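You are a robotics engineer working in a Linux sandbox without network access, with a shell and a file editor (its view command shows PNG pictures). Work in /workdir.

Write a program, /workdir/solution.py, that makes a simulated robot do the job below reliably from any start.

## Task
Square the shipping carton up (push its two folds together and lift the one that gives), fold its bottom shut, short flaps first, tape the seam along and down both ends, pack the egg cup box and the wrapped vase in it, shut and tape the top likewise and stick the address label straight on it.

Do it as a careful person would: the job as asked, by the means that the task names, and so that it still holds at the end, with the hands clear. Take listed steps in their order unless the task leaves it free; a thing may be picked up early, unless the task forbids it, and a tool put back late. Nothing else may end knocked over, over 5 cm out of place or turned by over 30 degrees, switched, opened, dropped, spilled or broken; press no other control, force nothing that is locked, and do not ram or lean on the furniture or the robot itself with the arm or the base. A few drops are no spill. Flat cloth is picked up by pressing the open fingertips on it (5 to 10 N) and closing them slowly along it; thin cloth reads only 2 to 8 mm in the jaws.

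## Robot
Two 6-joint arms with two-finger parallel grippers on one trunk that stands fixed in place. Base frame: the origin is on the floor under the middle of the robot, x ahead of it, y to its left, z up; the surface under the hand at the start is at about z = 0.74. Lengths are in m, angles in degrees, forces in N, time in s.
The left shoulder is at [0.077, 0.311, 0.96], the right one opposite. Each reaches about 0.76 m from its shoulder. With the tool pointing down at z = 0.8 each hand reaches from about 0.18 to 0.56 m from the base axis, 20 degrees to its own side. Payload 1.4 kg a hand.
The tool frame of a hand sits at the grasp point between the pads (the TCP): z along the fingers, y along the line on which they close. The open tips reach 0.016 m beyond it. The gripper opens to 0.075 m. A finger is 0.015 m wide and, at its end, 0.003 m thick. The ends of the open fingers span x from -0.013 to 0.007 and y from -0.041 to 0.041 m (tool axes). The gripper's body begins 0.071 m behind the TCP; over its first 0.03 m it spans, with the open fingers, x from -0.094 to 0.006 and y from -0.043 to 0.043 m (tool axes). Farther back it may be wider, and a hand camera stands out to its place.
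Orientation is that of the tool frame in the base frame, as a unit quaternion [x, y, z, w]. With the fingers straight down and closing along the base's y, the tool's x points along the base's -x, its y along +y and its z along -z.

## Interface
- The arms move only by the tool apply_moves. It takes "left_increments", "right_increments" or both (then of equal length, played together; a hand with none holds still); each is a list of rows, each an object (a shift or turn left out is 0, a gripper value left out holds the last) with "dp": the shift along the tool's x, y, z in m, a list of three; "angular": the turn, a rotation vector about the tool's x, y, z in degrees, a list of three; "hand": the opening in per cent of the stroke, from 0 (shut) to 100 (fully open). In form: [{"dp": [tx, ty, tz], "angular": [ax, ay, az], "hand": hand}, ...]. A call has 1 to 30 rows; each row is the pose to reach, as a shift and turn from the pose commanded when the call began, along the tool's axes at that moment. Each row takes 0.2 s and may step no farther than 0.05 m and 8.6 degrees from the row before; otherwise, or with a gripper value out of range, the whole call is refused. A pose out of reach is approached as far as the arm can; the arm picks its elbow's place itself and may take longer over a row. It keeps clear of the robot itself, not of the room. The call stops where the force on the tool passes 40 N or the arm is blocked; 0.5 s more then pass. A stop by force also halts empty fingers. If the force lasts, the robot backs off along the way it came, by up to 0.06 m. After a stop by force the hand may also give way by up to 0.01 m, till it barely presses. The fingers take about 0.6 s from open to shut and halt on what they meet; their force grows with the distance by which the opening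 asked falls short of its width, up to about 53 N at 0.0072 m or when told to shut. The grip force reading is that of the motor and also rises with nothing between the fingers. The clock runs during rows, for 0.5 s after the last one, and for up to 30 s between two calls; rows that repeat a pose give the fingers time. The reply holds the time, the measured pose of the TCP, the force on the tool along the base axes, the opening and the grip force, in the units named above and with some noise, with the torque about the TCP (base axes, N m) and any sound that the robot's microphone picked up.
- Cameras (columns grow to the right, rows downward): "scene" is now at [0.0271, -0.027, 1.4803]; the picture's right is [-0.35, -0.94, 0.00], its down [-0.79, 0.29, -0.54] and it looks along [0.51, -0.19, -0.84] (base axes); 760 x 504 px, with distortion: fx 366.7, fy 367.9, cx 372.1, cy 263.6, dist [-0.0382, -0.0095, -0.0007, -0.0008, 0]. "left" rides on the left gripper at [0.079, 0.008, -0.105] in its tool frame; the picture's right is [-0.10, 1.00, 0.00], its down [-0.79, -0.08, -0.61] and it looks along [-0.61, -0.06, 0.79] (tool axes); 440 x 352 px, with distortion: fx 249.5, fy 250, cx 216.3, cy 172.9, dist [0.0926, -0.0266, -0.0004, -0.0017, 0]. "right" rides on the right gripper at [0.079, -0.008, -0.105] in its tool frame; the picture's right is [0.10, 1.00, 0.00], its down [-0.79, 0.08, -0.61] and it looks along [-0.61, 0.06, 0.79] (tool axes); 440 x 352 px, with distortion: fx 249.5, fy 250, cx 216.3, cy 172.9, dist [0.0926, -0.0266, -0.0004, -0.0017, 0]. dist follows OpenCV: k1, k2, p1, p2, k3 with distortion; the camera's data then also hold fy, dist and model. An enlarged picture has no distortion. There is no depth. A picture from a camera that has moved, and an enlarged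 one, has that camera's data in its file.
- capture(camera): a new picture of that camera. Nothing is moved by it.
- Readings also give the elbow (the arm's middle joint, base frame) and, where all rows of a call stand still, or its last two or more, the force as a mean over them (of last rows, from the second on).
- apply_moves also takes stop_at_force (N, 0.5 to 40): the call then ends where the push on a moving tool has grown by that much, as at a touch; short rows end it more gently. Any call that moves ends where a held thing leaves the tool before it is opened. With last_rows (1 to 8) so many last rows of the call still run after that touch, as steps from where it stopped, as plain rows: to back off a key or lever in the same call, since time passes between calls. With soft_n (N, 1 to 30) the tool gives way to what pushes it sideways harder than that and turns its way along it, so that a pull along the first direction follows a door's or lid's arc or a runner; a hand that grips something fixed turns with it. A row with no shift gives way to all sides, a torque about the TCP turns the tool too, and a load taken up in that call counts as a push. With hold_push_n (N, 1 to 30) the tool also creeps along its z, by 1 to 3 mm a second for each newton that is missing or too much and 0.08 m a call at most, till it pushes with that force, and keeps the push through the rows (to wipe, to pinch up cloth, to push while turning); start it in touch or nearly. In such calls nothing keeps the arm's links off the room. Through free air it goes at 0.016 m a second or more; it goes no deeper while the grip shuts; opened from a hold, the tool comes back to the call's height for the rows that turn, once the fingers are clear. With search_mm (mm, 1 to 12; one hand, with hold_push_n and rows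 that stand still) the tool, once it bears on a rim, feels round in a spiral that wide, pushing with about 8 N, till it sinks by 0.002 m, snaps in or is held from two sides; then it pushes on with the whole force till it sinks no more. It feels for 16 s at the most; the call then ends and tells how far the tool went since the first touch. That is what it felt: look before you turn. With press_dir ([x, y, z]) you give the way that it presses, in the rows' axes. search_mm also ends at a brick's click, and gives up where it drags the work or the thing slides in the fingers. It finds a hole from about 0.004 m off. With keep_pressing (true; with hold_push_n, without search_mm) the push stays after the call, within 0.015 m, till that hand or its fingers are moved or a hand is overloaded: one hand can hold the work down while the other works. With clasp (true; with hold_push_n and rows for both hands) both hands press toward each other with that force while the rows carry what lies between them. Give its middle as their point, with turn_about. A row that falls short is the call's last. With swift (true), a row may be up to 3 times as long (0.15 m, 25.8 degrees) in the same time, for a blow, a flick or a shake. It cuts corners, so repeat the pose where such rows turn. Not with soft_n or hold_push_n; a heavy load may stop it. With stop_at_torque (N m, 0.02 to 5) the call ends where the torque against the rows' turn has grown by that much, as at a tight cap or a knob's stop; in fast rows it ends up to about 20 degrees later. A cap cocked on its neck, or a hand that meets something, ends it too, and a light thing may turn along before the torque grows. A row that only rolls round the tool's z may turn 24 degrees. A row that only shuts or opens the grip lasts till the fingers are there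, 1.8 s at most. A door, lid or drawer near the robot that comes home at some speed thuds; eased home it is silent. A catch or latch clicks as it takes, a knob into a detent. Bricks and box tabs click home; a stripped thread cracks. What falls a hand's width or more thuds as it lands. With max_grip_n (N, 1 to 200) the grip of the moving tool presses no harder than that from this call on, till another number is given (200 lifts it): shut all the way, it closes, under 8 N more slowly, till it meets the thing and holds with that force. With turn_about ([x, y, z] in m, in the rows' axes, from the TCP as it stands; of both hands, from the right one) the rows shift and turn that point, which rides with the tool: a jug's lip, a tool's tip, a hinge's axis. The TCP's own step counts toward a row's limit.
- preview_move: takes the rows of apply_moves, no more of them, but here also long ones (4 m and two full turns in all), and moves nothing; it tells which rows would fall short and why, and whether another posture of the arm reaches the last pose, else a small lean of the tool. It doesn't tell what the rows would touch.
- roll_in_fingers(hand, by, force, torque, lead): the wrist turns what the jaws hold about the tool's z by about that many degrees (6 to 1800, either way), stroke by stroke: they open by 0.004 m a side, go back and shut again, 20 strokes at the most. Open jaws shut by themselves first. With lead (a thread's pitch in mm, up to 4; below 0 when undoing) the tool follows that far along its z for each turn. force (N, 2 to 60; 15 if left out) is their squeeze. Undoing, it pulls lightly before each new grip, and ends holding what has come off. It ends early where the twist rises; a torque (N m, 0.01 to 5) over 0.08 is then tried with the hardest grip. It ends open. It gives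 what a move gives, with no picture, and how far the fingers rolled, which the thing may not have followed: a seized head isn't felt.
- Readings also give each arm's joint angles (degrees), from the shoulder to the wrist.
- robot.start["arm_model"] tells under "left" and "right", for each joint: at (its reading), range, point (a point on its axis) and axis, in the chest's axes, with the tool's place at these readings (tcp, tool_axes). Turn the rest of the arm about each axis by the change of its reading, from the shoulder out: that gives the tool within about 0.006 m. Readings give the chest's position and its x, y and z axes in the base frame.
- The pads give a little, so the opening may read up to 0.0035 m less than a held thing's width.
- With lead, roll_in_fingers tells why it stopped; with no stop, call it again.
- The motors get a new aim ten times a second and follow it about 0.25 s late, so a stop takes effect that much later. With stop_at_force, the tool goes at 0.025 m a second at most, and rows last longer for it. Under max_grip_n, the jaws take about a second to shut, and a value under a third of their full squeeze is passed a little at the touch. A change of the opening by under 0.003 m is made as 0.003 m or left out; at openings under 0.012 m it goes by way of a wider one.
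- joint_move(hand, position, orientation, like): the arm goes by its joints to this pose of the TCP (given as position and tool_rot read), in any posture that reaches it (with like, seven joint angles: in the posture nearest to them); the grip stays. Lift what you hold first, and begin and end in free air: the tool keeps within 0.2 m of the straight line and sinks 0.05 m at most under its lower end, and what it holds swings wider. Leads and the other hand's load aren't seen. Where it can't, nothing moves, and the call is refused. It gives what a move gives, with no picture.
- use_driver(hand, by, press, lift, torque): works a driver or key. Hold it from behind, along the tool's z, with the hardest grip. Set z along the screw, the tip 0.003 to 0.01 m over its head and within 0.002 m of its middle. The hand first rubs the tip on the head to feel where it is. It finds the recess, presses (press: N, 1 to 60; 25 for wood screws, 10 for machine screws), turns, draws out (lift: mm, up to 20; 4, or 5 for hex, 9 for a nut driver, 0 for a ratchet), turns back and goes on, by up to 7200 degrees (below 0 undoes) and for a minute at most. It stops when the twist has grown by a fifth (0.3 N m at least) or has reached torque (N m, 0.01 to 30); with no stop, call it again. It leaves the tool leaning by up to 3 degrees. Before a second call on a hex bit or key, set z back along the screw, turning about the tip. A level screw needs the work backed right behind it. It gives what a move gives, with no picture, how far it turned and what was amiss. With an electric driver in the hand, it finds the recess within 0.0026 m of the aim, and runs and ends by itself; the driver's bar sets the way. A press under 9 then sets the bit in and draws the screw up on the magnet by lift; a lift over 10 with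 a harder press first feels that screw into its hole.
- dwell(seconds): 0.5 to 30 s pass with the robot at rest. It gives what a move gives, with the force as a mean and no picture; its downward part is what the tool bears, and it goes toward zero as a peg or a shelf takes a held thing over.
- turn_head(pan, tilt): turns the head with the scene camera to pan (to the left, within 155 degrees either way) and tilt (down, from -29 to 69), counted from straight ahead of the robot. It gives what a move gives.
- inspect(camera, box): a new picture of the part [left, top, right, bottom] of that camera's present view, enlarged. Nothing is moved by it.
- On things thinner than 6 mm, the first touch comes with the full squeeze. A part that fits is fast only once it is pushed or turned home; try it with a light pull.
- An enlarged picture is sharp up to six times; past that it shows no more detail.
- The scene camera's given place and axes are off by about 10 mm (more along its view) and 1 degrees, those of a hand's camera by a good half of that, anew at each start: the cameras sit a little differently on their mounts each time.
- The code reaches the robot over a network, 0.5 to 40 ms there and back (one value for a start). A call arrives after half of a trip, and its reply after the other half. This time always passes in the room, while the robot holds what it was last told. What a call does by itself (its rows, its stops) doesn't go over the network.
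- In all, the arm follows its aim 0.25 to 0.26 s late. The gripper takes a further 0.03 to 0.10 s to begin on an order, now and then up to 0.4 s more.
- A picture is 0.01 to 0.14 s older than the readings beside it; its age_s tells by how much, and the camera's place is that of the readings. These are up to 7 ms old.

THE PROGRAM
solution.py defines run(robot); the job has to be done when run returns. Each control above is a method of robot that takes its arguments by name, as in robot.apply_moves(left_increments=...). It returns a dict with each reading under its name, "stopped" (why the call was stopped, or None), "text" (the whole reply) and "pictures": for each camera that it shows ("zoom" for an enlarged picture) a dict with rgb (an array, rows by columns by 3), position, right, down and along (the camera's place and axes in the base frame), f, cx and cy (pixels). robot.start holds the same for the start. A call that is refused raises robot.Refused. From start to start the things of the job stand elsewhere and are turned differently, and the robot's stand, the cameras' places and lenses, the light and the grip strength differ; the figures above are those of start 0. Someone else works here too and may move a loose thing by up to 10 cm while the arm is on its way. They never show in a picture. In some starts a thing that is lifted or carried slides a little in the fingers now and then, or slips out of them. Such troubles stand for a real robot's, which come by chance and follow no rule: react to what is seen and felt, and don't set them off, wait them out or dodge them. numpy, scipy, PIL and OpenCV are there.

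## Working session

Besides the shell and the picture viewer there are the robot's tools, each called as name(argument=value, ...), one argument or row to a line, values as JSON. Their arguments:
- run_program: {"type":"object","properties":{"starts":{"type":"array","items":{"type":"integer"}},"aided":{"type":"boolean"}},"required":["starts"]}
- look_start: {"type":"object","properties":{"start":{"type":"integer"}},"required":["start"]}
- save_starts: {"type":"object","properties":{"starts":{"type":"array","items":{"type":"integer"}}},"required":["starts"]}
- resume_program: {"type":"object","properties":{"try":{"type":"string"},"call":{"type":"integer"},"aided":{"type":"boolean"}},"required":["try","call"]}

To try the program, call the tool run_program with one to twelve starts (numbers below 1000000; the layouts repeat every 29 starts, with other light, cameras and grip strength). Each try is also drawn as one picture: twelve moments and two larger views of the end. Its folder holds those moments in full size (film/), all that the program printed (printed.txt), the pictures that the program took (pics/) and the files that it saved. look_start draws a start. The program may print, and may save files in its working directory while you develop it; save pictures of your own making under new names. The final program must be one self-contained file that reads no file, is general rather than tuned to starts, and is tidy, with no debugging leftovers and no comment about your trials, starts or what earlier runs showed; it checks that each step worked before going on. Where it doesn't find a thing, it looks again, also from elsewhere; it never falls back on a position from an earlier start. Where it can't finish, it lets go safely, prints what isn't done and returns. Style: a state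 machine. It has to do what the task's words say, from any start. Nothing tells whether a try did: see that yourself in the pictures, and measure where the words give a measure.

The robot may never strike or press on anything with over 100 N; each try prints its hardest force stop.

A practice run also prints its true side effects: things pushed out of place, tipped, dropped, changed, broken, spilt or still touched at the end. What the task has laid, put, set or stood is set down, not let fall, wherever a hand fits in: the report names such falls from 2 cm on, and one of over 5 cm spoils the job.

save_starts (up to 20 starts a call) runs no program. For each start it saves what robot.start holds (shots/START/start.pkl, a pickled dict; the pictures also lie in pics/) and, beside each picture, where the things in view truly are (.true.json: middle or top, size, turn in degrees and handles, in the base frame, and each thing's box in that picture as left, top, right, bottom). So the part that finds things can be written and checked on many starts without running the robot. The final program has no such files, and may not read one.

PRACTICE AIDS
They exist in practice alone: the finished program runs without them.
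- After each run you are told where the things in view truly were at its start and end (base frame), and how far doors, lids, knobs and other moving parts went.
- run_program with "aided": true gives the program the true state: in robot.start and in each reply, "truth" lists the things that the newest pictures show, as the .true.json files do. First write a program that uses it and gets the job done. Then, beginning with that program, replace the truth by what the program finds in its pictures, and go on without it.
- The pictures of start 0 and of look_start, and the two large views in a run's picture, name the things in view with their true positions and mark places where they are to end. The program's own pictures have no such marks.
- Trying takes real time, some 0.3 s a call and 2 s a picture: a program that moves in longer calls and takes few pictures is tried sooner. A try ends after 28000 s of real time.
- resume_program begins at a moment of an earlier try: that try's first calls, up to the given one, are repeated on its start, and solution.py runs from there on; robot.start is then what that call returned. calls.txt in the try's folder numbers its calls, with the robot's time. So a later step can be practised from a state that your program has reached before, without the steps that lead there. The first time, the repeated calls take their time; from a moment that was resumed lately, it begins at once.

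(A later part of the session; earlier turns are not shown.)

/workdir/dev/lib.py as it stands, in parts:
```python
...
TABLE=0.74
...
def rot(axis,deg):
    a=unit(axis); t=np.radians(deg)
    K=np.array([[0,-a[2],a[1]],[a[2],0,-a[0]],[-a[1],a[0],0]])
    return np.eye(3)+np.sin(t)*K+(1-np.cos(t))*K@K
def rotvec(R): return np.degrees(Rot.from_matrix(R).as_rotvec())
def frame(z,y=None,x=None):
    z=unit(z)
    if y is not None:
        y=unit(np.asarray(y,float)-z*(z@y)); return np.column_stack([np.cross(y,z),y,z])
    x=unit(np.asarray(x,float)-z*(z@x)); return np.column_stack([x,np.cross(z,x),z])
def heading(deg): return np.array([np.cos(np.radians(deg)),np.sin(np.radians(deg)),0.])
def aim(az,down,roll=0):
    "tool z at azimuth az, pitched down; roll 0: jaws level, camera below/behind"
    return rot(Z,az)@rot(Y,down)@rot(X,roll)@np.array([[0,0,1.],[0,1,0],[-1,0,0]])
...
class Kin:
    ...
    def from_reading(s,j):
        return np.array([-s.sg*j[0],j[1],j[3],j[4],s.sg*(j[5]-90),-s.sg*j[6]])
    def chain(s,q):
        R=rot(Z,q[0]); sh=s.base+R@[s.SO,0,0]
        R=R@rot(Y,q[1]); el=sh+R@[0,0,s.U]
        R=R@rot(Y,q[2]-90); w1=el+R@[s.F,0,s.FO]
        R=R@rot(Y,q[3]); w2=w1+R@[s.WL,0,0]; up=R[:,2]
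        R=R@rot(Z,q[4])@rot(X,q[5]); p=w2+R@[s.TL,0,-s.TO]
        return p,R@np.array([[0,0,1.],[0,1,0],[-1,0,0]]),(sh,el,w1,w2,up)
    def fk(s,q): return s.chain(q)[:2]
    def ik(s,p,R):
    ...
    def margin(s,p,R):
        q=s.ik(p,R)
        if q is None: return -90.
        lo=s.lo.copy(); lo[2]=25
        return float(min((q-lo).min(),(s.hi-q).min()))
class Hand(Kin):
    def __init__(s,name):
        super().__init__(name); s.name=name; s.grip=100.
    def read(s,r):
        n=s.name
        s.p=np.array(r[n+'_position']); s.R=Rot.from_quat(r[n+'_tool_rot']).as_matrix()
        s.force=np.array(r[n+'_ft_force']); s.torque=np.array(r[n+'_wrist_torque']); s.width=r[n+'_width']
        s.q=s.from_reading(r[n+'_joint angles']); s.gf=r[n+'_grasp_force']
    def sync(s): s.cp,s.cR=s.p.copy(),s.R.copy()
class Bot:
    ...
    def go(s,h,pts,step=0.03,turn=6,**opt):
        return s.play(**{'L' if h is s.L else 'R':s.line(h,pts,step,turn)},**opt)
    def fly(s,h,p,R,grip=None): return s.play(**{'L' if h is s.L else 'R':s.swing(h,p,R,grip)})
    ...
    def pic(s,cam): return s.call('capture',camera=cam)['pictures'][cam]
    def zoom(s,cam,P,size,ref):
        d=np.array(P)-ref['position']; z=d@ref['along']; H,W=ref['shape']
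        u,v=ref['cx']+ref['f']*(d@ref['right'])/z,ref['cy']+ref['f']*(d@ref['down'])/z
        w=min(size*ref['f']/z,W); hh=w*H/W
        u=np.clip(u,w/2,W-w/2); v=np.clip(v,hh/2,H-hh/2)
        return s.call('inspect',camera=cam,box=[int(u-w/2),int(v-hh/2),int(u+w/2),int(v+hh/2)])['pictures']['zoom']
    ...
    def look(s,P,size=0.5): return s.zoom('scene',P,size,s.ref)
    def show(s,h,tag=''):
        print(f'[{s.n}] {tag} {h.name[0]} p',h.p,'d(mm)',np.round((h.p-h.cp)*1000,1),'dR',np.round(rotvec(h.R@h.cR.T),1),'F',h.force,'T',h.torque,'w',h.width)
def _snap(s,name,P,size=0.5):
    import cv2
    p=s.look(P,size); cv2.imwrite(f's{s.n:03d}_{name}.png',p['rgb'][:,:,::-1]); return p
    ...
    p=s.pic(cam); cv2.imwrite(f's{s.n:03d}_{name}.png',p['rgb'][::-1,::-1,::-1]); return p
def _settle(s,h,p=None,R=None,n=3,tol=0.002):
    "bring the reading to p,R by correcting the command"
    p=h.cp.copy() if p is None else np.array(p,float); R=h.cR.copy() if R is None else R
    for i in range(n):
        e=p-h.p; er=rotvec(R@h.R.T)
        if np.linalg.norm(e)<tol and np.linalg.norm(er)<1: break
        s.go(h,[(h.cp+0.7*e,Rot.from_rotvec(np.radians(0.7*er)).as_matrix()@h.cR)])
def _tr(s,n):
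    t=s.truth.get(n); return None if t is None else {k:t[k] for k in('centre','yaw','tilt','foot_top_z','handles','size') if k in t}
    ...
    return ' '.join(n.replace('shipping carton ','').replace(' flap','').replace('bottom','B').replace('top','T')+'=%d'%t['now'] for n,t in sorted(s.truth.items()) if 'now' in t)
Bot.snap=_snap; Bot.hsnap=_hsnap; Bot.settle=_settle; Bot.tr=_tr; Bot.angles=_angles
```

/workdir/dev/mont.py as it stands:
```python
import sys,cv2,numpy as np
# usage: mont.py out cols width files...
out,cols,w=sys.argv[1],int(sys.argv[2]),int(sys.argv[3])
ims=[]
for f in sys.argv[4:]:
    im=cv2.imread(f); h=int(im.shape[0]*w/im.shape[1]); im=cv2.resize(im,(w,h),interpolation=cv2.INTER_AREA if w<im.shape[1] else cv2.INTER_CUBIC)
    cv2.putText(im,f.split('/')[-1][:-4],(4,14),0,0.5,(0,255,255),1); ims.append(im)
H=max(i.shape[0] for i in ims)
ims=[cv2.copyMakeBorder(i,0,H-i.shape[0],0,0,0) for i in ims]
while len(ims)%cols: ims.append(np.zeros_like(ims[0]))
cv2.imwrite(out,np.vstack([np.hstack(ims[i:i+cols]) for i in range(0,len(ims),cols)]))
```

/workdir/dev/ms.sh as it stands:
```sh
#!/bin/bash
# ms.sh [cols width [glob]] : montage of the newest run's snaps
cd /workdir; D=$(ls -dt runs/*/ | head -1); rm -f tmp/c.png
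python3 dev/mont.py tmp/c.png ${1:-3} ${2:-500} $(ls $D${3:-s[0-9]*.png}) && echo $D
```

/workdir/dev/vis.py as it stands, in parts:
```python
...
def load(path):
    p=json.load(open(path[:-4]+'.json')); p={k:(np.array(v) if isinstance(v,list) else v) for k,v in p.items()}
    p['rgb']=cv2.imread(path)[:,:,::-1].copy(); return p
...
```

View /workdir/tmp/c.png

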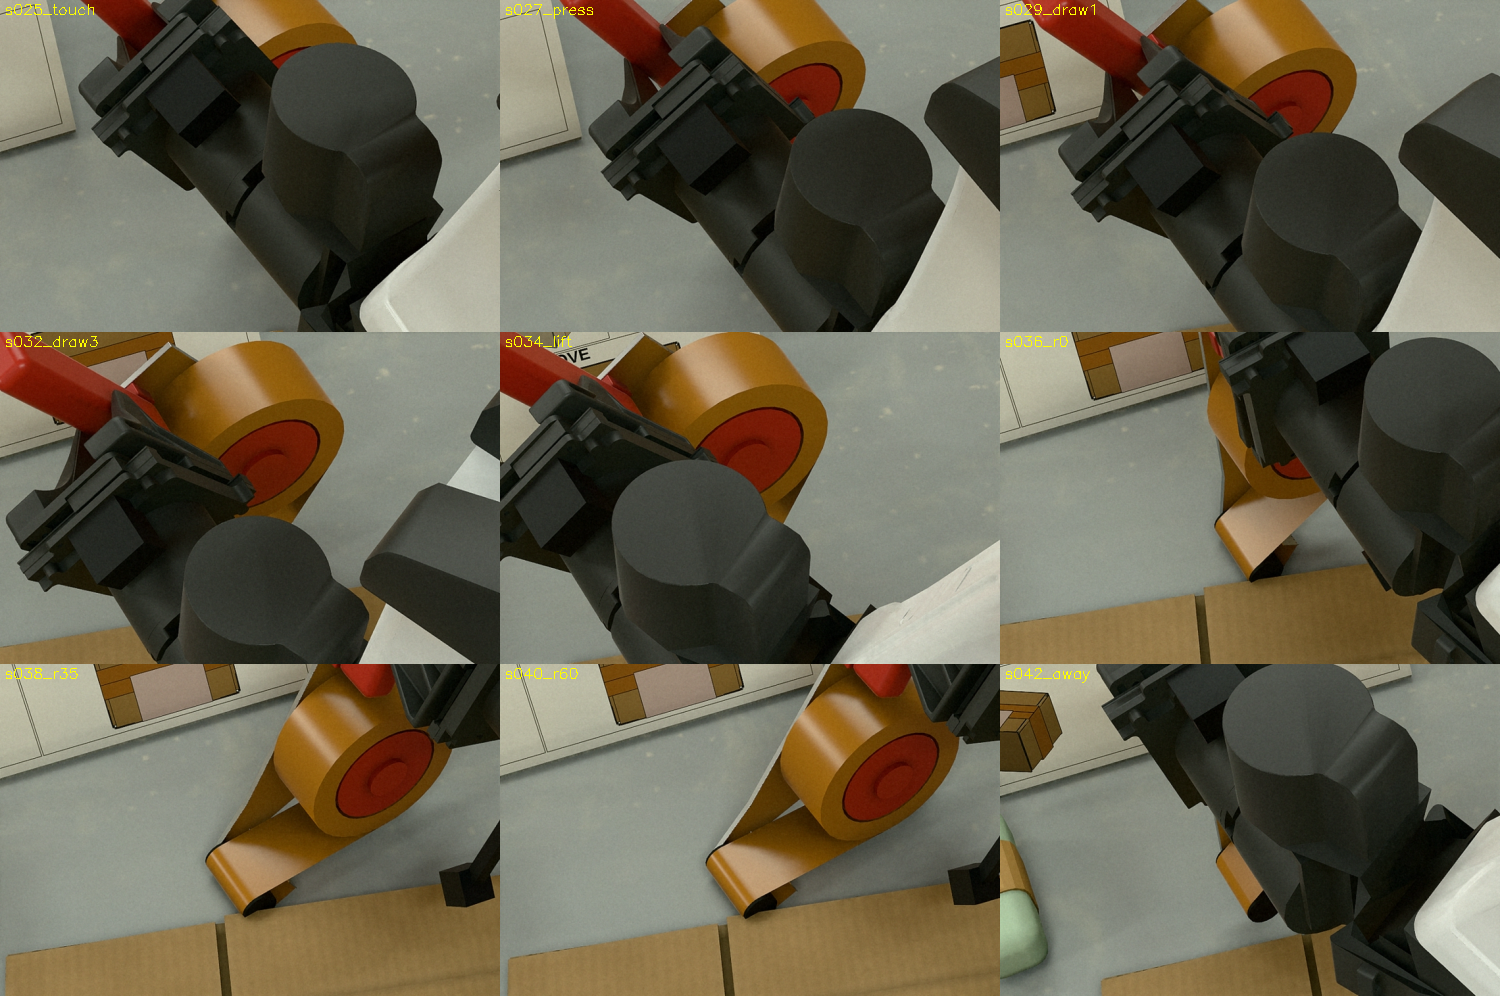

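```bash
cd /workdir
cat > dev/dry.py <<'EOF'
import sys; sys.path.insert(0,'/workdir/dev')
from lib import *
import lib, exp, io, contextlib
os.chdir('/workdir/tmp')
class Fake:
    def __init__(s):
        s.start=pickle.load(open('/workdir/shots/0/start.pkl','rb')); s.start['truth']=json.load(open('/workdir/shots/0/pics/000_scene.true.json'))['things']; s.pic=s.start['pictures']['scene']
    def __getattr__(s,name):
        def f(**k):
            return {'stopped':None,'text':'','pictures':{c:s.pic for c in('scene','left','right','zoom')}}
        return f
_play=Bot.play
def play(s,L=None,R=None,**o):
    for h,rows in((s.L,L),(s.R,R)):
        if rows:
            ms=[h.margin(r[0],r[1]) for r in rows]; i=int(np.argmin(ms))
            if ms[i]<8: print('line',sys._getframe(1).f_lineno if 'exp' in sys._getframe(1).f_code.co_filename else sys._getframe(2).f_lineno,h.name,'margin',round(ms[i]),rows[i][0],None if ms[i]==-90 else np.round(h.ik(rows[i][0],rows[i][1])))
            h.cp,h.cR=rows[-1][:2]; h.p,h.R=h.cp.copy(),h.cR.copy()
    return True
Bot.play=play; Bot.show=lambda *a,**k:None; Bot.snap=lambda *a,**k:None; Bot.hsnap=lambda *a,**k:None; Bot.save=lambda *a:None
_init=Bot.__init__
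def init(s,robot,state=None):
    if state: robot.start={}
    _init(s,robot,state)
Bot.__init__=init
lib.print=lambda *a,**k:None; exp.print=lambda *a,**k:None
exp.run(Fake()); print('dry ok')
EOF
cat > dev/stiff.py <<'EOF'
import sys; sys.path.insert(0,'/workdir/dev')
from lib import *
def jac(h,q):
    p,R=h.fk(q); J=np.zeros((6,6))
    for i in range(6):
        d=q.copy(); d[i]+=0.01; p2,R2=h.fk(d); J[:3,i]=(p2-p)/np.radians(0.01); J[3:,i]=rotvec(R2@R.T)/0.01
    return J
if __name__=='__main__':
  for l in open('/workdir/tmp/joints.log').readlines()[:12]:
    _,n,qc,q,F,T=json.loads(l); h=Hand(n); q=np.array(q); tau=jac(h,q).T@np.r_[F,T]
    print(np.round(q-qc,1),np.round(tau,2))
EOF
python3 dev/stiff.py
cat > dev/exp.py <<'EOF'
from lib import *
ROL=np.array([0.201,0.035,0.005])
def run(robot):
    b=Bot(robot,'/workdir/runs/008_start0/gun.state'); L,R=b.L,b.R
    az=30; T=heading(az+90); P0=np.array([0.48,-0.19,0.753+0.0125])
    def pose(P,roll):
        M=aim(az,10,roll); return P-M@ROL,M
    b.go(R,[(R.cp+0.08*Z,None)])
    M=aim(-65,60); b.fly(L,[0.46,0.06,0.82],M,0); b.go(L,[([0.46,0.06,0.72],M)]); b.show(L)
    p,M=pose(P0+0.04*Z,-30); b.fly(R,p+0.04*Z,M); b.settle(R,p,M,n=4); b.show(R)
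    dp=R.cp-p; dR=R.cR@M.T
    def to(P,roll,tag,step=0.01,snap=True):
        p,M=pose(P,roll); b.go(R,[(p+dp,dR@M)],step=step,turn=3); print(tag,'roller',R.p+R.R@ROL,R.force,R.torque)
        if snap: b.hsnap(tag,'left')
    to(P0-0.04*Z,-30,'press',snap=False)
    to(P0-0.10*Z,-30,'press2')
    to(P0-0.10*Z+0.05*T,-30,'draw1')
    to(P0-0.10*Z+0.10*T,-30,'draw2')
    to(P0+0.06*Z+0.10*T,-30,'lift')
    to(P0+0.02*Z+0.10*T,10,'r10'); b.snap('r10',P0+0.05*T,0.3)
    to(P0+0.10*Z+0.12*T,20,'away'); b.snap('away',P0+0.05*T,0.3)
EOF
python3 dev/dry.py
```

```text
[0.1 1.6 2.3 1.8 0.1 0.9] [-0.11  1.74  2.23  1.1  -0.03  0.08]
[-0.4  0.8  2.9  9.   1.2  4.1] [0.53 2.04 2.32 1.15 0.28 0.43]
[-0.3  0.4  2.3  7.7  0.3  2.8] [0.31 1.42 1.61 0.84 0.08 0.37]
[-0.3  0.5  1.1  8.   0.4  2.7] [0.2  1.58 1.37 0.81 0.06 0.38]
[-0.3  0.5  0.2  7.5  0.5  2.6] [-0.4   1.34  1.01  0.67 -0.12  0.32]
[-0.3  0.5  0.4  7.3  0.3  2.4] [-0.17  1.89  1.47  0.91 -0.04  0.38]
[-0.3  0.5  0.5  7.9  0.2  2.4] [-0.2   1.66  1.15  0.83 -0.05  0.35]
[-0.2 -0.3  0.3  4.3  0.1  1.2] [-0.52  0.11  0.08  0.14 -0.17  0.05]
[-0.1 -0.3  0.9  3.7  0.4  1.1] [0.18 0.02 0.38 0.05 0.01 0.1 ]
[-0.1 -0.2  1.2  2.7  0.3  1.2] [-0.15  0.31  0.49  0.16 -0.11  0.15]
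[-0.3 -0.2  1.5  2.   0.4  1.8] [-0.12  0.08  0.24  0.01 -0.11  0.21]
[-0.3  2.9  2.3  2.4  0.1  1.9] [-0.31  2.79  2.32  1.16 -0.16  0.42]
line 13 right margin 7 [ 0.4695 -0.115   0.8561] [ 26.  33. 148. -81.   4. -31.]
line 13 right margin 7 [ 0.4595 -0.0977  0.8561] [ 29.  33. 149. -81.   0. -30.]
line 13 right margin 7 [ 0.4395 -0.0631  0.8561] [ 37.  33. 148. -81.  -7. -29.]
dry ok
```

resume_program(
  try="008_start0",
  call=17,
  aided=true,
)

```text
start 0: the program ran to its end; ended at 47 s after 23 calls; force stops 0; side effects: pot carton left is still touched; parcel gun is still touched; picture: runs/010_start0/film.png
truly, at the start (base frame, m): shipping carton middle [0.418, -0.008, 0.742], turned -100.0 degrees; egg cup box middle [0.435, 0.176, 0.763], turned -57.0 degrees; shipping carton inside top [0.372, 0.001, 0.813], turned -100.0 degrees; wrapped vase middle [0.605, 0.137, 0.762], turned 7.0 degrees; address label middle [0.317, -0.351, 0.815], turned -76.0 degrees; shipping carton back bottom flap middle [0.305, -0.129, 0.751], turned to 0.0 degrees (shut 90.0, open 0.0); shipping carton back wall middle [0.393, -0.146, 0.751], turned to 178.0 degrees (shut 90.0, open 0.0); shipping carton front bottom flap middle [0.331, 0.008, 0.742], turned to 0.0 degrees (shut 90.0, open 0.0); shipping carton left bottom flap middle [0.34, 0.037, 0.748], turned to 0.0 degrees (shut 90.0, open 0.0); shipping carton back top flap middle [0.48, -0.162, 0.751], turned to 0.0 degrees (shut 90.0, open 0.0); label feeder middle [0.342, -0.344, 0.777], turned -76.0 degrees; shipping carton left wall middle [0.424, 0.022, 0.748], turned to 2.0 degrees (shut 90.0, open 0.0); shipping carton front top flap middle [0.506, -0.024, 0.742], turned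 to 0.0 degrees (shut 90.0, open 0.0); shipping carton left top flap middle [0.507, 0.006, 0.748], turned to 0.0 degrees (shut 90.0, open 0.0); red tape gun middle [0.593, -0.413, 0.769], turned 114.0 degrees
truly, at the end (base frame, m): egg cup box middle [0.435, 0.176, 0.763], turned -57.0 degrees; shipping carton inside top [0.382, 0.039, 0.813], turned -134.0 degrees; wrapped vase middle [0.605, 0.137, 0.762], turned 7.0 degrees; address label middle [0.317, -0.351, 0.815], turned -76.0 degrees; shipping carton left wall middle [0.437, 0.028, 0.748], turned to 2.0 degrees (shut 90.0, open 0.0); shipping carton left top flap middle [0.498, -0.031, 0.748], turned to 0.0 degrees (shut 90.0, open 0.0); shipping carton front top flap middle [0.48, -0.055, 0.742], turned to 0.2 degrees (shut 90.0, open 0.0); red tape gun middle [0.488, -0.159, 0.962], turned 150.0 degrees; shipping carton left bottom flap middle [0.375, 0.086, 0.748], turned to 0.0 degrees (shut 90.0, open 0.0); shipping carton front bottom flap middle [0.352, 0.067, 0.742], turned to 0.0 degrees (shut 90.0, open 0.0); shipping carton back wall middle [0.319, -0.095, 0.751], turned to 178.0 degrees (shut 90.0, open 0.0); shipping carton back top flap middle [0.384, -0.157, 0.75], turned to 0.5 degrees (shut 90.0, open 0.0); shipping carton back bottom flap middle [0.255, -0.034, 0.751], turned to 0.0 degrees (shut 90.0, open 0.0); shipping carton right top flap middle [0.36, -0.176, 0.744], turned to -0.1 degrees (shut 90.0, open 0.0); leaflet middle [0.8, 0.016, 0.873], turned -88.0 degrees; label feeder middle [0.342, -0.344, 0.777], turned -76.0 degrees
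truly, parts that move: shipping carton back bottom flap turns from 90 (shut) to 0 (open) degrees: 0 at the start, 0 to 0 on the way, 0 at the end; shipping carton back wall turns from 90 (shut) to 0 (open) degrees: 178 at the start, 178 to 178 on the way, 178 at the end; shipping carton front bottom flap turns from 90 (shut) to 0 (open) degrees: 0 at the start, 0 to 0 on the way, 0 at the end; shipping carton left bottom flap turns from 90 (shut) to 0 (open) degrees: 0 at the start, 0 to 0 on the way, 0 at the end; shipping carton back top flap turns from 90 (shut) to 0 (open) degrees: 0 at the start, 0 to 0.5 on the way, 0.5 at the end; shipping carton left wall turns from 90 (shut) to 0 (open) degrees: 2 at the start, 2 to 2 on the way, 2 at the end; shipping carton front top flap turns from 90 (shut) to 0 (open) degrees: 0 at the start, 0 to 0.2 on the way, 0.2 at the end; shipping carton left top flap turns from 90 (shut) to 0 (open) degrees: 0 at the start, 0 to 0 on the way, 0 at the end
[20]  l p [0.4728 0.0475 0.7601] d(mm) [ 12.8 -12.5  40.1] dR [-3.1 -2.4 -0.2] F [-5.9  3.8 16. ] T [0.01 0.   0.05] w 0.0
[25]  r p [ 0.4704 -0.1152  0.997 ] d(mm) [ -8.7  -0.7 -34.5] dR [-0.9  8.2  0.4] F [ 0.  -0.4 -3.1] T [0.25 0.16 0.03] w 0.0218
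press roller [ 0.5086 -0.1873  0.7544] [-0.2 -1.5 -0.1] [0.03 0.12 0.01]
!! margin right -1.2
press2 roller [ 0.5417 -0.1967  0.7356] [-0.2  1.  10.9] [-1.01  0.19 -0.08]
!! margin right -1.3
draw1 roller [ 0.5187 -0.1692  0.7364] [ 2.8 -1.5  6.9] [-1.15 -0.47  0.27]
!! margin right -0.9
draw2 roller [ 0.4941 -0.1357  0.7377] [ 2.2 -2.3  8.7] [-1.49 -0.54  0.22]
lift roller [ 0.4441 -0.118   0.8215] [-0.2  0.3 -5.4] [ 0.25  0.13 -0.02]
r10 roller [ 0.4321 -0.1123  0.7814] [-0.3  0.4 -2.9] [ 0.05  0.09 -0.02]
away roller [ 0.4282 -0.0926  0.8475] [ 0.4 -0.6 -5. ] [-0.04 -0.03  0.03]
```

```bash
cd /workdir; dev/ms.sh 4 400
```

```text
runs/010_start0/
```

View /workdir/tmp/c.png

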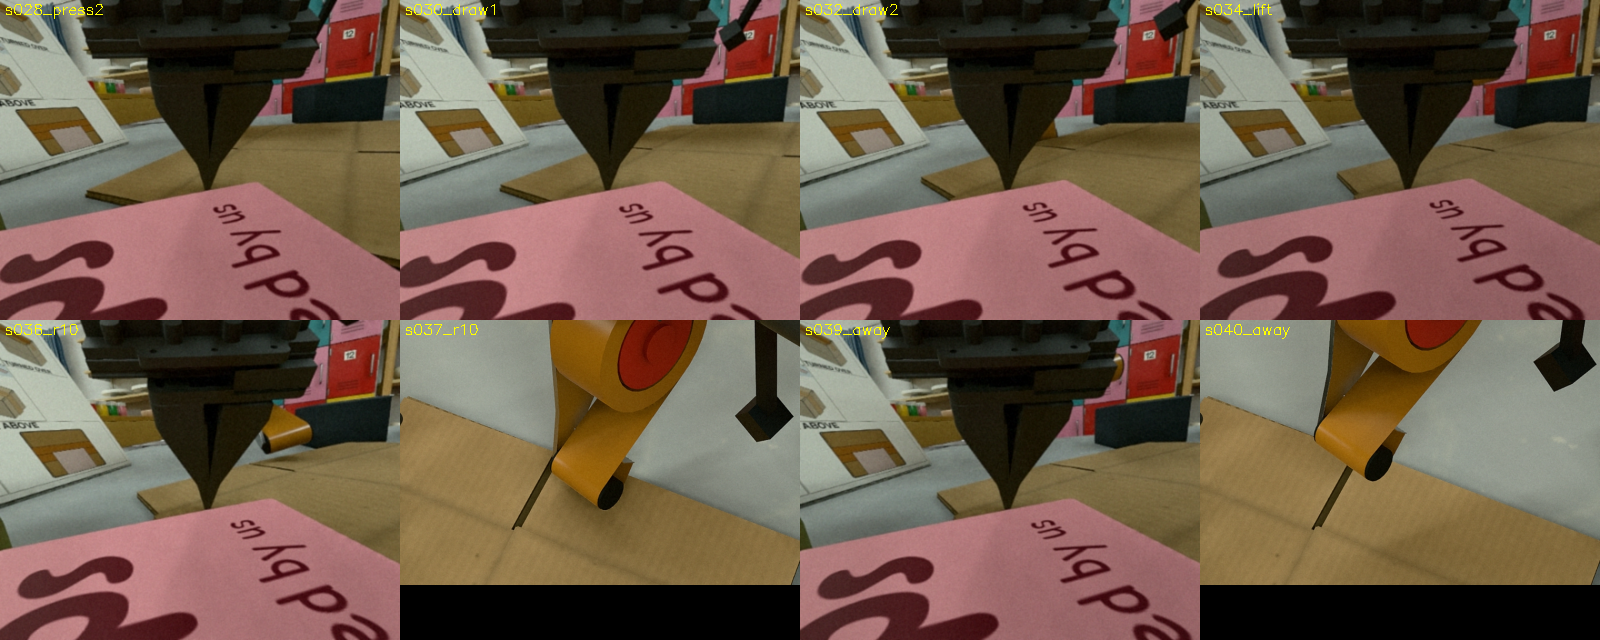

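```bash
cd /workdir; cp dev/lib.py dev/lib_old.py; python3 - <<'EOF'
s=open('dev/lib.py').read()
head=s[:s.index('class Hand(Kin):')]
body='''
STIFF=np.radians([80,80,80,10,10,10.])
FRICTION=np.array([0.3,0.6,1.2,1.0,0.3,0.8])
TCP=np.zeros(3); TIP=np.array([0,0,0.016])
class Goal:
    "tool point `at` to p, tool axes R, pushing there with force push"
    def __init__(s,p=None,R=None,grip=None,push=(0,0,0),at=TCP):
        s.p=None if p is None else np.array(p,float); s.R=R; s.grip=grip; s.push=None if push is None else np.array(push,float); s.at=np.array(at,float)
class Hand(Kin):
    def __init__(s,name):
        super().__init__(name); s.name=name; s.grip=100.; s.weight=0.; s.com=np.zeros(3); s.way=np.zeros(6); s.bias=np.zeros(6); s.wrench=np.zeros(6)
    def read(s,r):
        n=s.name
        s.p=np.array(r[n+'_position']); s.R=Rot.from_quat(r[n+'_tool_rot']).as_matrix()
        s.force=np.array(r[n+'_ft_force']); s.torque=np.array(r[n+'_wrist_torque']); s.width=r[n+'_width']
        s.q=s.from_reading(r[n+'_joint angles']); s.gf=r[n+'_grasp_force']
    def sync(s):
        s.cp,s.cR=s.p.copy(),s.R.copy(); s.wp,s.wR=s.p.copy(),s.R.copy(); s.wrench=np.zeros(6); s.way=np.zeros(6); s.bias=np.zeros(6)
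    def at(s,pt): return s.p+s.R@pt
    def aimed(s,pt): return s.wp+s.wR@pt
    def jac(s,q):
        p,R,(sh,el,w1,w2,up)=s.chain(q); side=rot(Z,q[0])@Y
        ax=np.array([Z,side,side,side,up,R[:,2]]); pt=np.array([s.base,sh,el,w1,w2,w2])
        return np.vstack([np.cross(ax,p-pt).T,ax.T])
    def offset(s,q,R,wrench):
        lift=s.weight*Z
        return s.jac(q).T@(wrench+np.r_[lift,np.cross(R@s.com,lift)])/STIFF
    def felt(s):
        "force and torque that the tool exerts, from how far the joints trail"
        tau=STIFF*(s.ik(s.cp,s.cR)-s.q-FRICTION*s.way-s.offset(s.q,s.R,np.zeros(6)))
        return np.linalg.solve(s.jac(s.q).T,tau)
def slerp(A,B,t): return Rot.from_rotvec(Rot.from_matrix(B@A.T).as_rotvec()*t).as_matrix()@A
def angle(A,B): return float(np.linalg.norm(rotvec(A@B.T)))
class Bot:
    def __init__(s,robot,state=None):
        s.r=robot; s.L=Hand('left'); s.R=Hand('right'); s.n=0; s.truth={}; s.mem={}
        if state is None:
            s.take(robot.start); s.L.sync(); s.R.sync()
        else:
            s.__dict__.update(pickle.load(open(state,'rb'))); s.take(robot.start)
    def save(s,name):
        pickle.dump({k:v for k,v in s.__dict__.items() if k not in('r','last')},open(f'{name}.state','wb')); print('CHECKPOINT',name,'call',s.n)
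    def take(s,r):
        s.last=r
        if 'left_position' in r: s.L.read(r); s.R.read(r); s.t=r['time_s']
        for t in r.get('truth') or []: s.truth[t['name']]=t
        return r
    def call(s,name,**k):
        s.n+=1
        return s.take(getattr(s.r,name)(**k))
    def move(s,*legs,speed=0.15,turn=35,swing=False,**opt):
        "legs: dicts hand -> Goal, played one after the other"
        hands=[h for h in(s.L,s.R) if any(h in leg for leg in legs)]
        rows={h:[] for h in hands}
        for leg in legs:
            spans={}; n=1
            for h in hands:
                g=leg.get(h) or Goal(push=None)
                R1=h.wR if g.R is None else g.R; a0=h.aimed(g.at); a1=a0 if g.p is None else g.p; p1=a1-R1@g.at
                w1=h.wrench if g.push is None else np.r_[g.push,np.cross(R1@g.at,g.push)]
                q0,q1=h.ik(h.wp,h.wR),h.ik(p1,R1)
                if q1 is None: raise RuntimeError('unreachable %s %s'%(h.name,p1))
                n=max(n,np.linalg.norm(p1-h.wp)/(0.2*speed),np.linalg.norm(a1-a0)/(0.2*speed),angle(R1,h.wR)/(0.2*turn),np.abs(w1-h.wrench)[:3].max()/4)
                if swing: n=max(n,np.abs(q1-q0).max()/(0.2*turn))
                spans[h]=(g,R1,a0,a1,p1,w1,q0,q1)
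            n=int(np.ceil(n-1e-6))
            for h,(g,R1,a0,a1,p1,w1,q0,q1) in spans.items():
                last=q0
                for i in range(1,n+1):
                    t=i/n
                    if swing: q=q0+(q1-q0)*t; R=h.fk(q)[1]
                    else:
                        R=slerp(h.wR,R1,t); q=h.ik(a0+(a1-a0)*t-R@g.at,R)
                        if q is None: raise RuntimeError('unreachable on the way %s'%h.name)
                    h.way=np.clip(h.way+(q-last)/0.5,-1,1); last=q
                    qc=q+h.offset(q,R,h.wrench+(w1-h.wrench)*t)+FRICTION*h.way+h.bias
                    lo=h.lo+1; lo[2]=20
                    if (qc<lo).any() or (qc>h.hi-1).any(): print('!! limit',h.name,np.round(qc))
                    rows[h].append((np.clip(qc,lo,h.hi-1),g.grip))
                h.wp,h.wR,h.wrench=p1,R1,w1
        return s.send(rows,**opt)
    def send(s,rows,**opt):
        hands=list(rows); prev={h:h.ik(h.cp,h.cR) for h in hands}; poses={h:[] for h in hands}
        for i in range(len(rows[hands[0]])):
            k=1
            for h in hands:
                (pa,Ra),(pb,Rb)=h.fk(prev[h]),h.fk(rows[h][i][0])
                k=max(k,int(np.ceil(max(np.linalg.norm(pb-pa)/0.046,angle(Ra,Rb)/8))))
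            for h in hands:
                q,grip=rows[h][i]
                poses[h]+=[(*h.fk(prev[h]+(q-prev[h])*j/k),grip) for j in range(1,k+1)]; prev[h]=q
        for i in range(0,len(poses[hands[0]]),30):
            k={}
            for h in hands:
                inc=k[h.name+'_increments']=[]
                for p,R,grip in poses[h][i:i+30]:
                    inc.append({'dp':(h.cR.T@(p-h.cp)).tolist(),'angular':rotvec(h.cR.T@R).tolist()})
                    if grip is not None: inc[-1]['hand']=h.grip=float(grip)
            r=s.call('apply_moves',**k,**opt)
            for h in hands: h.cp,h.cR=poses[h][i:i+30][-1][:2]
            if r['stopped']:
                print('STOP',r['stopped'])
                for h in hands: h.sync()
                return False
        for h in hands:
            if not h.wrench.any() and not h.weight and 'time_s' in r:
                with open('/workdir/tmp/fric.log','a') as f: f.write(json.dumps([os.getcwd()[-12:],h.name,h.ik(h.cp,h.cR).tolist(),h.q.tolist(),h.way.tolist()])+'\\n')
        return True
    def go(s,h,*a,speed=0.15,turn=35,swing=False,opt={},**k): return s.move({h:Goal(*a,**k)},speed=speed,turn=turn,swing=swing,**opt)
    def fly(s,h,*a,**k): return s.go(h,*a,speed=0.22,turn=40,swing=True,**k)
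    def jaws(s,h,g,**opt): return s.move({h:Goal(grip=g,push=None)},**opt)
    def settle(s,*hands,n=3,tol=0.003):
        for i in range(n):
            off=[h for h in hands if np.linalg.norm(h.wp-h.p)>tol or angle(h.wR,h.R)>1.5]
            if not off: break
            for h in off: h.bias=h.bias+0.8*(h.ik(h.wp,h.wR)-h.q)
            s.move({h:Goal(push=None) for h in off})
    def pic(s,cam): return s.call('capture',camera=cam)['pictures'][cam]
'''
tail=s[s.index("    def zoom(s,cam"):s.index("    def show(s,h")]+'''    def show(s,*hs,tag=''):
        for h in hs: print(f'[{s.n}]{tag} {h.name[0]}',np.round(h.p,3),'d',np.round((h.p-h.wp)*1000).astype(int),np.round(rotvec(h.R@h.wR.T)).astype(int),'F',h.force,'w',h.width)
'''+s[s.index('def _snap'):s.index('def _settle')]+s[s.index('def _tr('):].replace(' Bot.settle=_settle;','')
open('dev/lib.py','w').write(head+body+tail+'''
def steep(h,p,roll=0,az=None,most=90,room=12,at=TIP):
    "steepest tool pose with joint room at point p"
    p=np.array(p,float); d=p-h.base; a=np.degrees(np.arctan2(d[1],d[0])) if az is None else az
    for down in range(most,0,-3):
        R=aim(a,down,roll)
        if h.margin(p-R@at,R)>=room: return R
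    raise RuntimeError('no pose')
''')
s=open('dev/dry.py').read()
s=s[:s.index('_play=')]+'''
def send(s,rows,**o):
    for h,r in rows.items():
        ms=[h.margin(*h.fk(q)) for q,_ in r]; i=int(np.argmin(ms))
        f=sys._getframe(1)
        while 'lib.py' in f.f_code.co_filename: f=f.f_back
        if ms[i]<6: print('line',f.f_lineno,h.name,'margin',round(ms[i]),h.fk(r[i][0])[0],np.round(r[i][0]))
        h.cp,h.cR=h.fk(r[-1][0]); h.p,h.R=h.wp.copy(),h.wR.copy(); h.q=h.ik(h.p,h.R)
    return True
Bot.send=send; '''+s[s.index('Bot.show='):]
open('dev/dry.py','w').write(s)
EOF
cat > dev/exp.py <<'EOF'
from lib import *
def carton(b):
    t=b.truth['shipping carton']; return np.array(t['centre']),t['yaw']
def shift_item(b,name,to,yaw_to):
    L=b.L; t=b.truth[name]; c=np.array(t['centre'])
    def pose(p,yaw):
        best=None
        for lean in range(-50,51,5):
            for sg in(1,-1):
                y=sg*heading(yaw+90); R=frame(rot(y,lean)@-Z,y=y); m=min(L.margin(p,R),L.margin(p+0.08*Z,R))
                if m>10 and (best is None or abs(lean)<best[0]): best=(abs(lean),R)
        return best[1]
    R=pose(c,t['yaw'])
    b.fly(L,c+0.09*Z,R,100); b.go(L,c+0.004*Z); b.show(L); b.jaws(L,0,max_grip_n=20); b.show(L)
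    b.go(L,c+0.08*Z); R2=rot(Z,yaw_to)@R
    b.go(L,np.r_[to,c[2]+0.08],R2); b.go(L,np.r_[to,c[2]+0.002],speed=0.08); b.jaws(L,100,max_grip_n=200); b.go(L,np.r_[to,c[2]+0.09])
def run(robot):
    b=Bot(robot); L,R=b.L,b.R
    b.head(0,58)
    shift_item(b,'egg cup box',[0.28,0.45],50)
    shift_item(b,'wrapped vase',[0.52,0.45],25)
    c,yaw=carton(b); ex=heading(yaw); c=c+0.07*ex; c[2]=0.753
    c1=np.array([0.40,0.09,0.753]); ex1=heading(-90)
    P={L:(c-0.1*ex,c1-0.1*ex1),R:(c+0.1*ex,c1+0.1*ex1)}
    M={h:steep(h,max(P[h],key=lambda p:np.linalg.norm(p-h.base))+0.03*Z) for h in P}
    b.move({h:Goal(P[h][0]+0.05*Z,M[h],0,at=TIP) for h in P},swing=True)
    b.move({h:Goal(P[h][0],at=TIP) for h in P},{h:Goal(P[h][0],at=TIP,push=-7*Z) for h in P}); b.show(L,R)
    b.move({h:Goal(P[h][1],at=TIP,push=-7*Z) for h in P},speed=0.1); b.show(L,R)
    b.move({h:Goal(P[h][1],at=TIP) for h in P},{h:Goal(P[h][1]+0.04*Z,at=TIP) for h in P})
    b.snap('drag',c1,0.6); print(carton(b)); b.save('dragged')
    c,yaw=carton(b); ex=heading(yaw); c[2]=TABLE
    A=c-0.103*ex; B=c+0.1*ex; C=c+0.243*ex
    ML=steep(L,A+0.05*Z,az=yaw,most=75); MR=steep(R,B+0.15*Z,az=yaw+180-20,most=60)
    print(ML[:,2],MR[:,2])
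    b.move({L:Goal(A-0.025*ex+0.04*Z,ML,at=TIP),R:Goal(C+0.025*ex+0.04*Z,MR,at=TIP)},swing=True)
    b.move({L:Goal(A-0.025*ex+0.003*Z,at=TIP,push=-2*Z),R:Goal(C+0.025*ex+0.003*Z,at=TIP,push=-2*Z)}); b.show(L,R)
    b.move({L:Goal(A+0.003*Z,at=TIP,push=-2*Z+5*ex),R:Goal(C+0.003*Z,at=TIP,push=-1*Z-5*ex)},speed=0.05); b.show(L,R)
    b.snap('push',c1,0.6); print(b.angles())
    for a in(10,25,45,70,90):
        b.go(R,B+0.143*(np.cos(np.radians(a))*ex+np.sin(np.radians(a))*Z),at=TIP,push=-5*np.cos(np.radians(a))*ex,speed=0.05); b.show(R)
        b.snap('a%d'%a,c1,0.6); print(b.angles()[:200],carton(b))
EOF
python3 dev/dry.py
```

```text
dry ok
```

run_program(
  starts=[0],
  aided=true,
)

```text
start 0: the program ran to its end; ended at 56 s after 37 calls; force stops 1, the hardest at 40 N; side effects: pot carton left is still touched; picture: runs/011_start0/film.png
truly, at the start (base frame, m): shipping carton middle [0.418, -0.008, 0.742], turned -100.0 degrees; egg cup box middle [0.435, 0.176, 0.763], turned -57.0 degrees; shipping carton inside top [0.372, 0.001, 0.813], turned -100.0 degrees; wrapped vase middle [0.605, 0.137, 0.762], turned 7.0 degrees; address label middle [0.317, -0.351, 0.815], turned -76.0 degrees; shipping carton back bottom flap middle [0.305, -0.129, 0.751], turned to 0.0 degrees (shut 90.0, open 0.0); shipping carton back wall middle [0.393, -0.146, 0.751], turned to 178.0 degrees (shut 90.0, open 0.0); shipping carton front bottom flap middle [0.331, 0.008, 0.742], turned to 0.0 degrees (shut 90.0, open 0.0); shipping carton left bottom flap middle [0.34, 0.037, 0.748], turned to 0.0 degrees (shut 90.0, open 0.0); shipping carton back top flap middle [0.48, -0.162, 0.751], turned to 0.0 degrees (shut 90.0, open 0.0);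 label feeder middle [0.342, -0.344, 0.777], turned -76.0 degrees; shipping carton left wall middle [0.424, 0.022, 0.748], turned to 2.0 degrees (shut 90.0, open 0.0); shipping carton front top flap middle [0.506, -0.024, 0.742], turned to 0.0 degrees (shut 90.0, open 0.0); shipping carton left top flap middle [0.507, 0.006, 0.748], turned to 0.0 degrees (shut 90.0, open 0.0); red tape gun middle [0.593, -0.413, 0.769], turned 114.0 degrees
truly, at the end (base frame, m): shipping carton middle [0.413, 0.132, 0.742], turned -92.0 degrees; egg cup box middle [0.501, 0.296, 0.763], turned -46.0 degrees; shipping carton inside top [0.366, 0.134, 0.813], turned -92.0 degrees; wrapped vase middle [0.514, 0.459, 0.762], turned 31.0 degrees; shipping carton left wall middle [0.414, 0.162, 0.748], turned to 2.0 degrees (shut 90.0, open 0.0); shipping carton left bottom flap middle [0.33, 0.166, 0.748], turned to 0.0 degrees (shut 90.0, open 0.0); shipping carton left top flap middle [0.499, 0.159, 0.748], turned to -0.1 degrees (shut 90.0, open 0.0); shipping carton front bottom flap middle [0.324, 0.136, 0.742], turned to 0.1 degrees (shut 90.0, open 0.0); shipping carton front top flap middle [0.502, 0.129, 0.742], turned to 0.1 degrees (shut 90.0, open 0.0); shipping carton back wall middle [0.407, -0.008, 0.751], turned to 178.0 degrees (shut 90.0, open 0.0); shipping carton back bottom flap middle [0.319, -0.004, 0.751], turned to 0.0 degrees (shut 90.0, open 0.0); shipping carton back top flap middle [0.496, -0.011, 0.751], turned to 0.0 degrees (shut 90.0, open 0.0); leaflet middle [0.8, 0.016, 0.873], turned -88.0 degrees; label feeder middle [0.342, -0.344, 0.777], turned -76.0 degrees
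truly, parts that move: shipping carton back bottom flap turns from 90 (shut) to 0 (open) degrees: 0 at the start, 0 to 0 on the way, 0 at the end; shipping carton back wall turns from 90 (shut) to 0 (open) degrees: 178 at the start, 178 to 178 on the way, 178 at the end; shipping carton front bottom flap turns from 90 (shut) to 0 (open) degrees: 0 at the start, 0 to 0.1 on the way, 0.1 at the end; shipping carton left bottom flap turns from 90 (shut) to 0 (open) degrees: 0 at the start, 0 to 0 on the way, 0 at the end; shipping carton back top flap turns from 90 (shut) to 0 (open) degrees: 0 at the start, 0 to 0 on the way, 0 at the end; shipping carton left wall turns from 90 (shut) to 0 (open) degrees: 2 at the start, 2 to 2 on the way, 2 at the end; shipping carton front top flap turns from 90 (shut) to 0 (open) degrees: 0 at the start, 0 to 0.1 on the way, 0.1 at the end; shipping carton left top flap turns from 90 (shut) to 0 (open) degrees: 0 at the start, -0.1 to 0 on the way, -0.1 at the end
[4] l [0.427 0.175 0.768] d [-8 -1  1] [ 0  1 -1] F [-0.8 -0.2  0. ] w 0.075
[5] l [0.432 0.173 0.766] d [-4 -3 -1] [ 0  0 -1] F [-0.6  0.6  0.4] w 0.0
[12] l [0.598 0.135 0.767] d [-7 -2  1] [0 1 0] F [ 0.  -0.1  0.3] w 0.0746
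[13] l [0.602 0.134 0.768] d [-3 -3  2] [0 0 0] F [-0.8 -0.2  2.5] w 0.0461
[20] l [0.415 0.022 0.767] d [-8  0 -2] [ 1  1 -1] F [-1.1  0.8  7.1] w 0.0
[20] r [ 0.379 -0.178  0.767] d [-9 -3 -2] [0 2 0] F [-0.9  2.   9.5] w 0.0
[21] l [0.404 0.178 0.766] d [  5 -12  -3] [-3 -1  1] F [ 1.6 -2.7  8. ] w 0.0
[21] r [ 0.398 -0.026  0.768] d [ -3 -16  -1] [-3  1  1] F [-2.1 -5.2  5.8] w 0.0
(array([0.414, 0.148, 0.742]), -92.0)
CHECKPOINT dragged call 23
[-0.009  -0.2587 -0.9659] [ 0.1873  0.4636 -0.866 ]
STOP stopped in row 2 (right hand): the force on the tool passed its limit at 40 N (the readings are from after the stop); the commanded pose is now the measured one
[25] l [0.408 0.282 0.756] d [0 0 0] [0 0 0] F [0.  0.1 1.4] w 0.0
[25] r [ 0.389 -0.134  0.751] d [0 0 0] [0 0 0] F [-0.4  0.1 -0.1] w 0.0
[26] l [0.416 0.236 0.761] d [ -2 -19   2] [-4  1 -1] F [-2.4  1.1  1.6] w 0.0
[26] r [ 0.408 -0.078  0.769] d [ 5 24 12] [ 5 -2  2] F [-1.3 -0.4  1.1] w 0.0
back B=0 back T=0 back wall=178 front B=0 front T=0 left B=0 left T=0 left wall=2
[28] r [ 0.411 -0.075  0.787] d [ 8 24  8] [ 5 -2  2] F [ 0.4 -0.4 -0.1] w 0.0
back B=0 back T=0 back wall=178 front B=0 front T=0 left B=0 left T=0 left wall=2 (array([0.413, 0.133, 0.742]), -92.0)
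[30] r [ 0.408 -0.064  0.82 ] d [ 5 24  6] [ 5 -1  2] F [-0.6 -0.5 -1.5] w 0.0
back B=0 back T=0 back wall=178 front B=0 front T=0 left B=0 left T=0 left wall=2 (array([0.413, 0.133, 0.742]), -92.0)
[32] r [ 0.408 -0.039  0.859] d [ 4 21  4] [4 0 2] F [ 0.   0.  -1.9] w 0.0
back B=0 back T=0 back wall=178 front B=0 front T=0 left B=0 left T=0 left wall=2 (array([0.413, 0.133, 0.742]), -92.0)
[34] r [0.407 0.004 0.899] d [ 1 12 10] [ 3 -1  1] F [-1.8 -2.4  0.7] w 0.0
back B=0 back T=0 back wall=178 front B=0 front T=0 left B=0 left T=0 left wall=2 (array([0.413, 0.132, 0.742]), -92.0)
[36] r [0.407 0.043 0.903] d [-1  2  5] [1 0 0] F [-1.5 -1.7 -0.4] w 0.0
back B=0 back T=0 back wall=178 front B=0 front T=0 left B=0 left T=0 left wall=2 (array([0.413, 0.132, 0.742]), -92.0)
```

```bash
cd /workdir; dev/ms.sh 4 440
head -c 1500 $(ls -dt runs/*/ | head -1)printed.txt
```

```text
runs/011_start0/
[4] l [0.427 0.175 0.768] d [-8 -1  1] [ 0  1 -1] F [-0.8 -0.2  0. ] w 0.075
[5] l [0.432 0.173 0.766] d [-4 -3 -1] [ 0  0 -1] F [-0.6  0.6  0.4] w 0.0
[12] l [0.598 0.135 0.767] d [-7 -2  1] [0 1 0] F [ 0.  -0.1  0.3] w 0.0746
[13] l [0.602 0.134 0.768] d [-3 -3  2] [0 0 0] F [-0.8 -0.2  2.5] w 0.0461
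[20] l [0.415 0.022 0.767] d [-8  0 -2] [ 1  1 -1] F [-1.1  0.8  7.1] w 0.0
[20] r [ 0.379 -0.178  0.767] d [-9 -3 -2] [0 2 0] F [-0.9  2.   9.5] w 0.0
[21] l [0.404 0.178 0.766] d [  5 -12  -3] [-3 -1  1] F [ 1.6 -2.7  8. ] w 0.0
[21] r [ 0.398 -0.026  0.768] d [ -3 -16  -1] [-3  1  1] F [-2.1 -5.2  5.8] w 0.0
(array([0.414, 0.148, 0.742]), -92.0)
CHECKPOINT dragged call 23
[-0.009  -0.2587 -0.9659] [ 0.1873  0.4636 -0.866 ]
STOP stopped in row 2 (right hand): the force on the tool passed its limit at 40 N (the readings are from after the stop); the commanded pose is now the measured one
[25] l [0.408 0.282 0.756] d [0 0 0] [0 0 0] F [0.  0.1 1.4] w 0.0
[25] r [ 0.389 -0.134  0.751] d [0 0 0] [0 0 0] F [-0.4  0.1 -0.1] w 0.0
[26] l [0.416 0.236 0.761] d [ -2 -19   2] [-4  1 -1] F [-2.4  1.1  1.6] w 0.0
[26] r [ 0.408 -0.078  0.769] d [ 5 24 12] [ 5 -2  2] F [-1.3 -0.4  1.1] w 0.0
back B=0 back T=0 back wall=178 front B=0 front T=0 left B=0 left T=0 left wall=2
[28] r [ 0.411 -0.075  0.787] d [ 8 24  8] [ 5 -2  2] F [ 0.4 -0.4 -0.1] w 0.0
back B=0 back T=0 back wall=178 front B=0 front T=0 left B=0 left T=0 left wall=2 (array([0.413, 0.133, 0.742]), -92.0)
[30] r [ 0.408 -0.064
```

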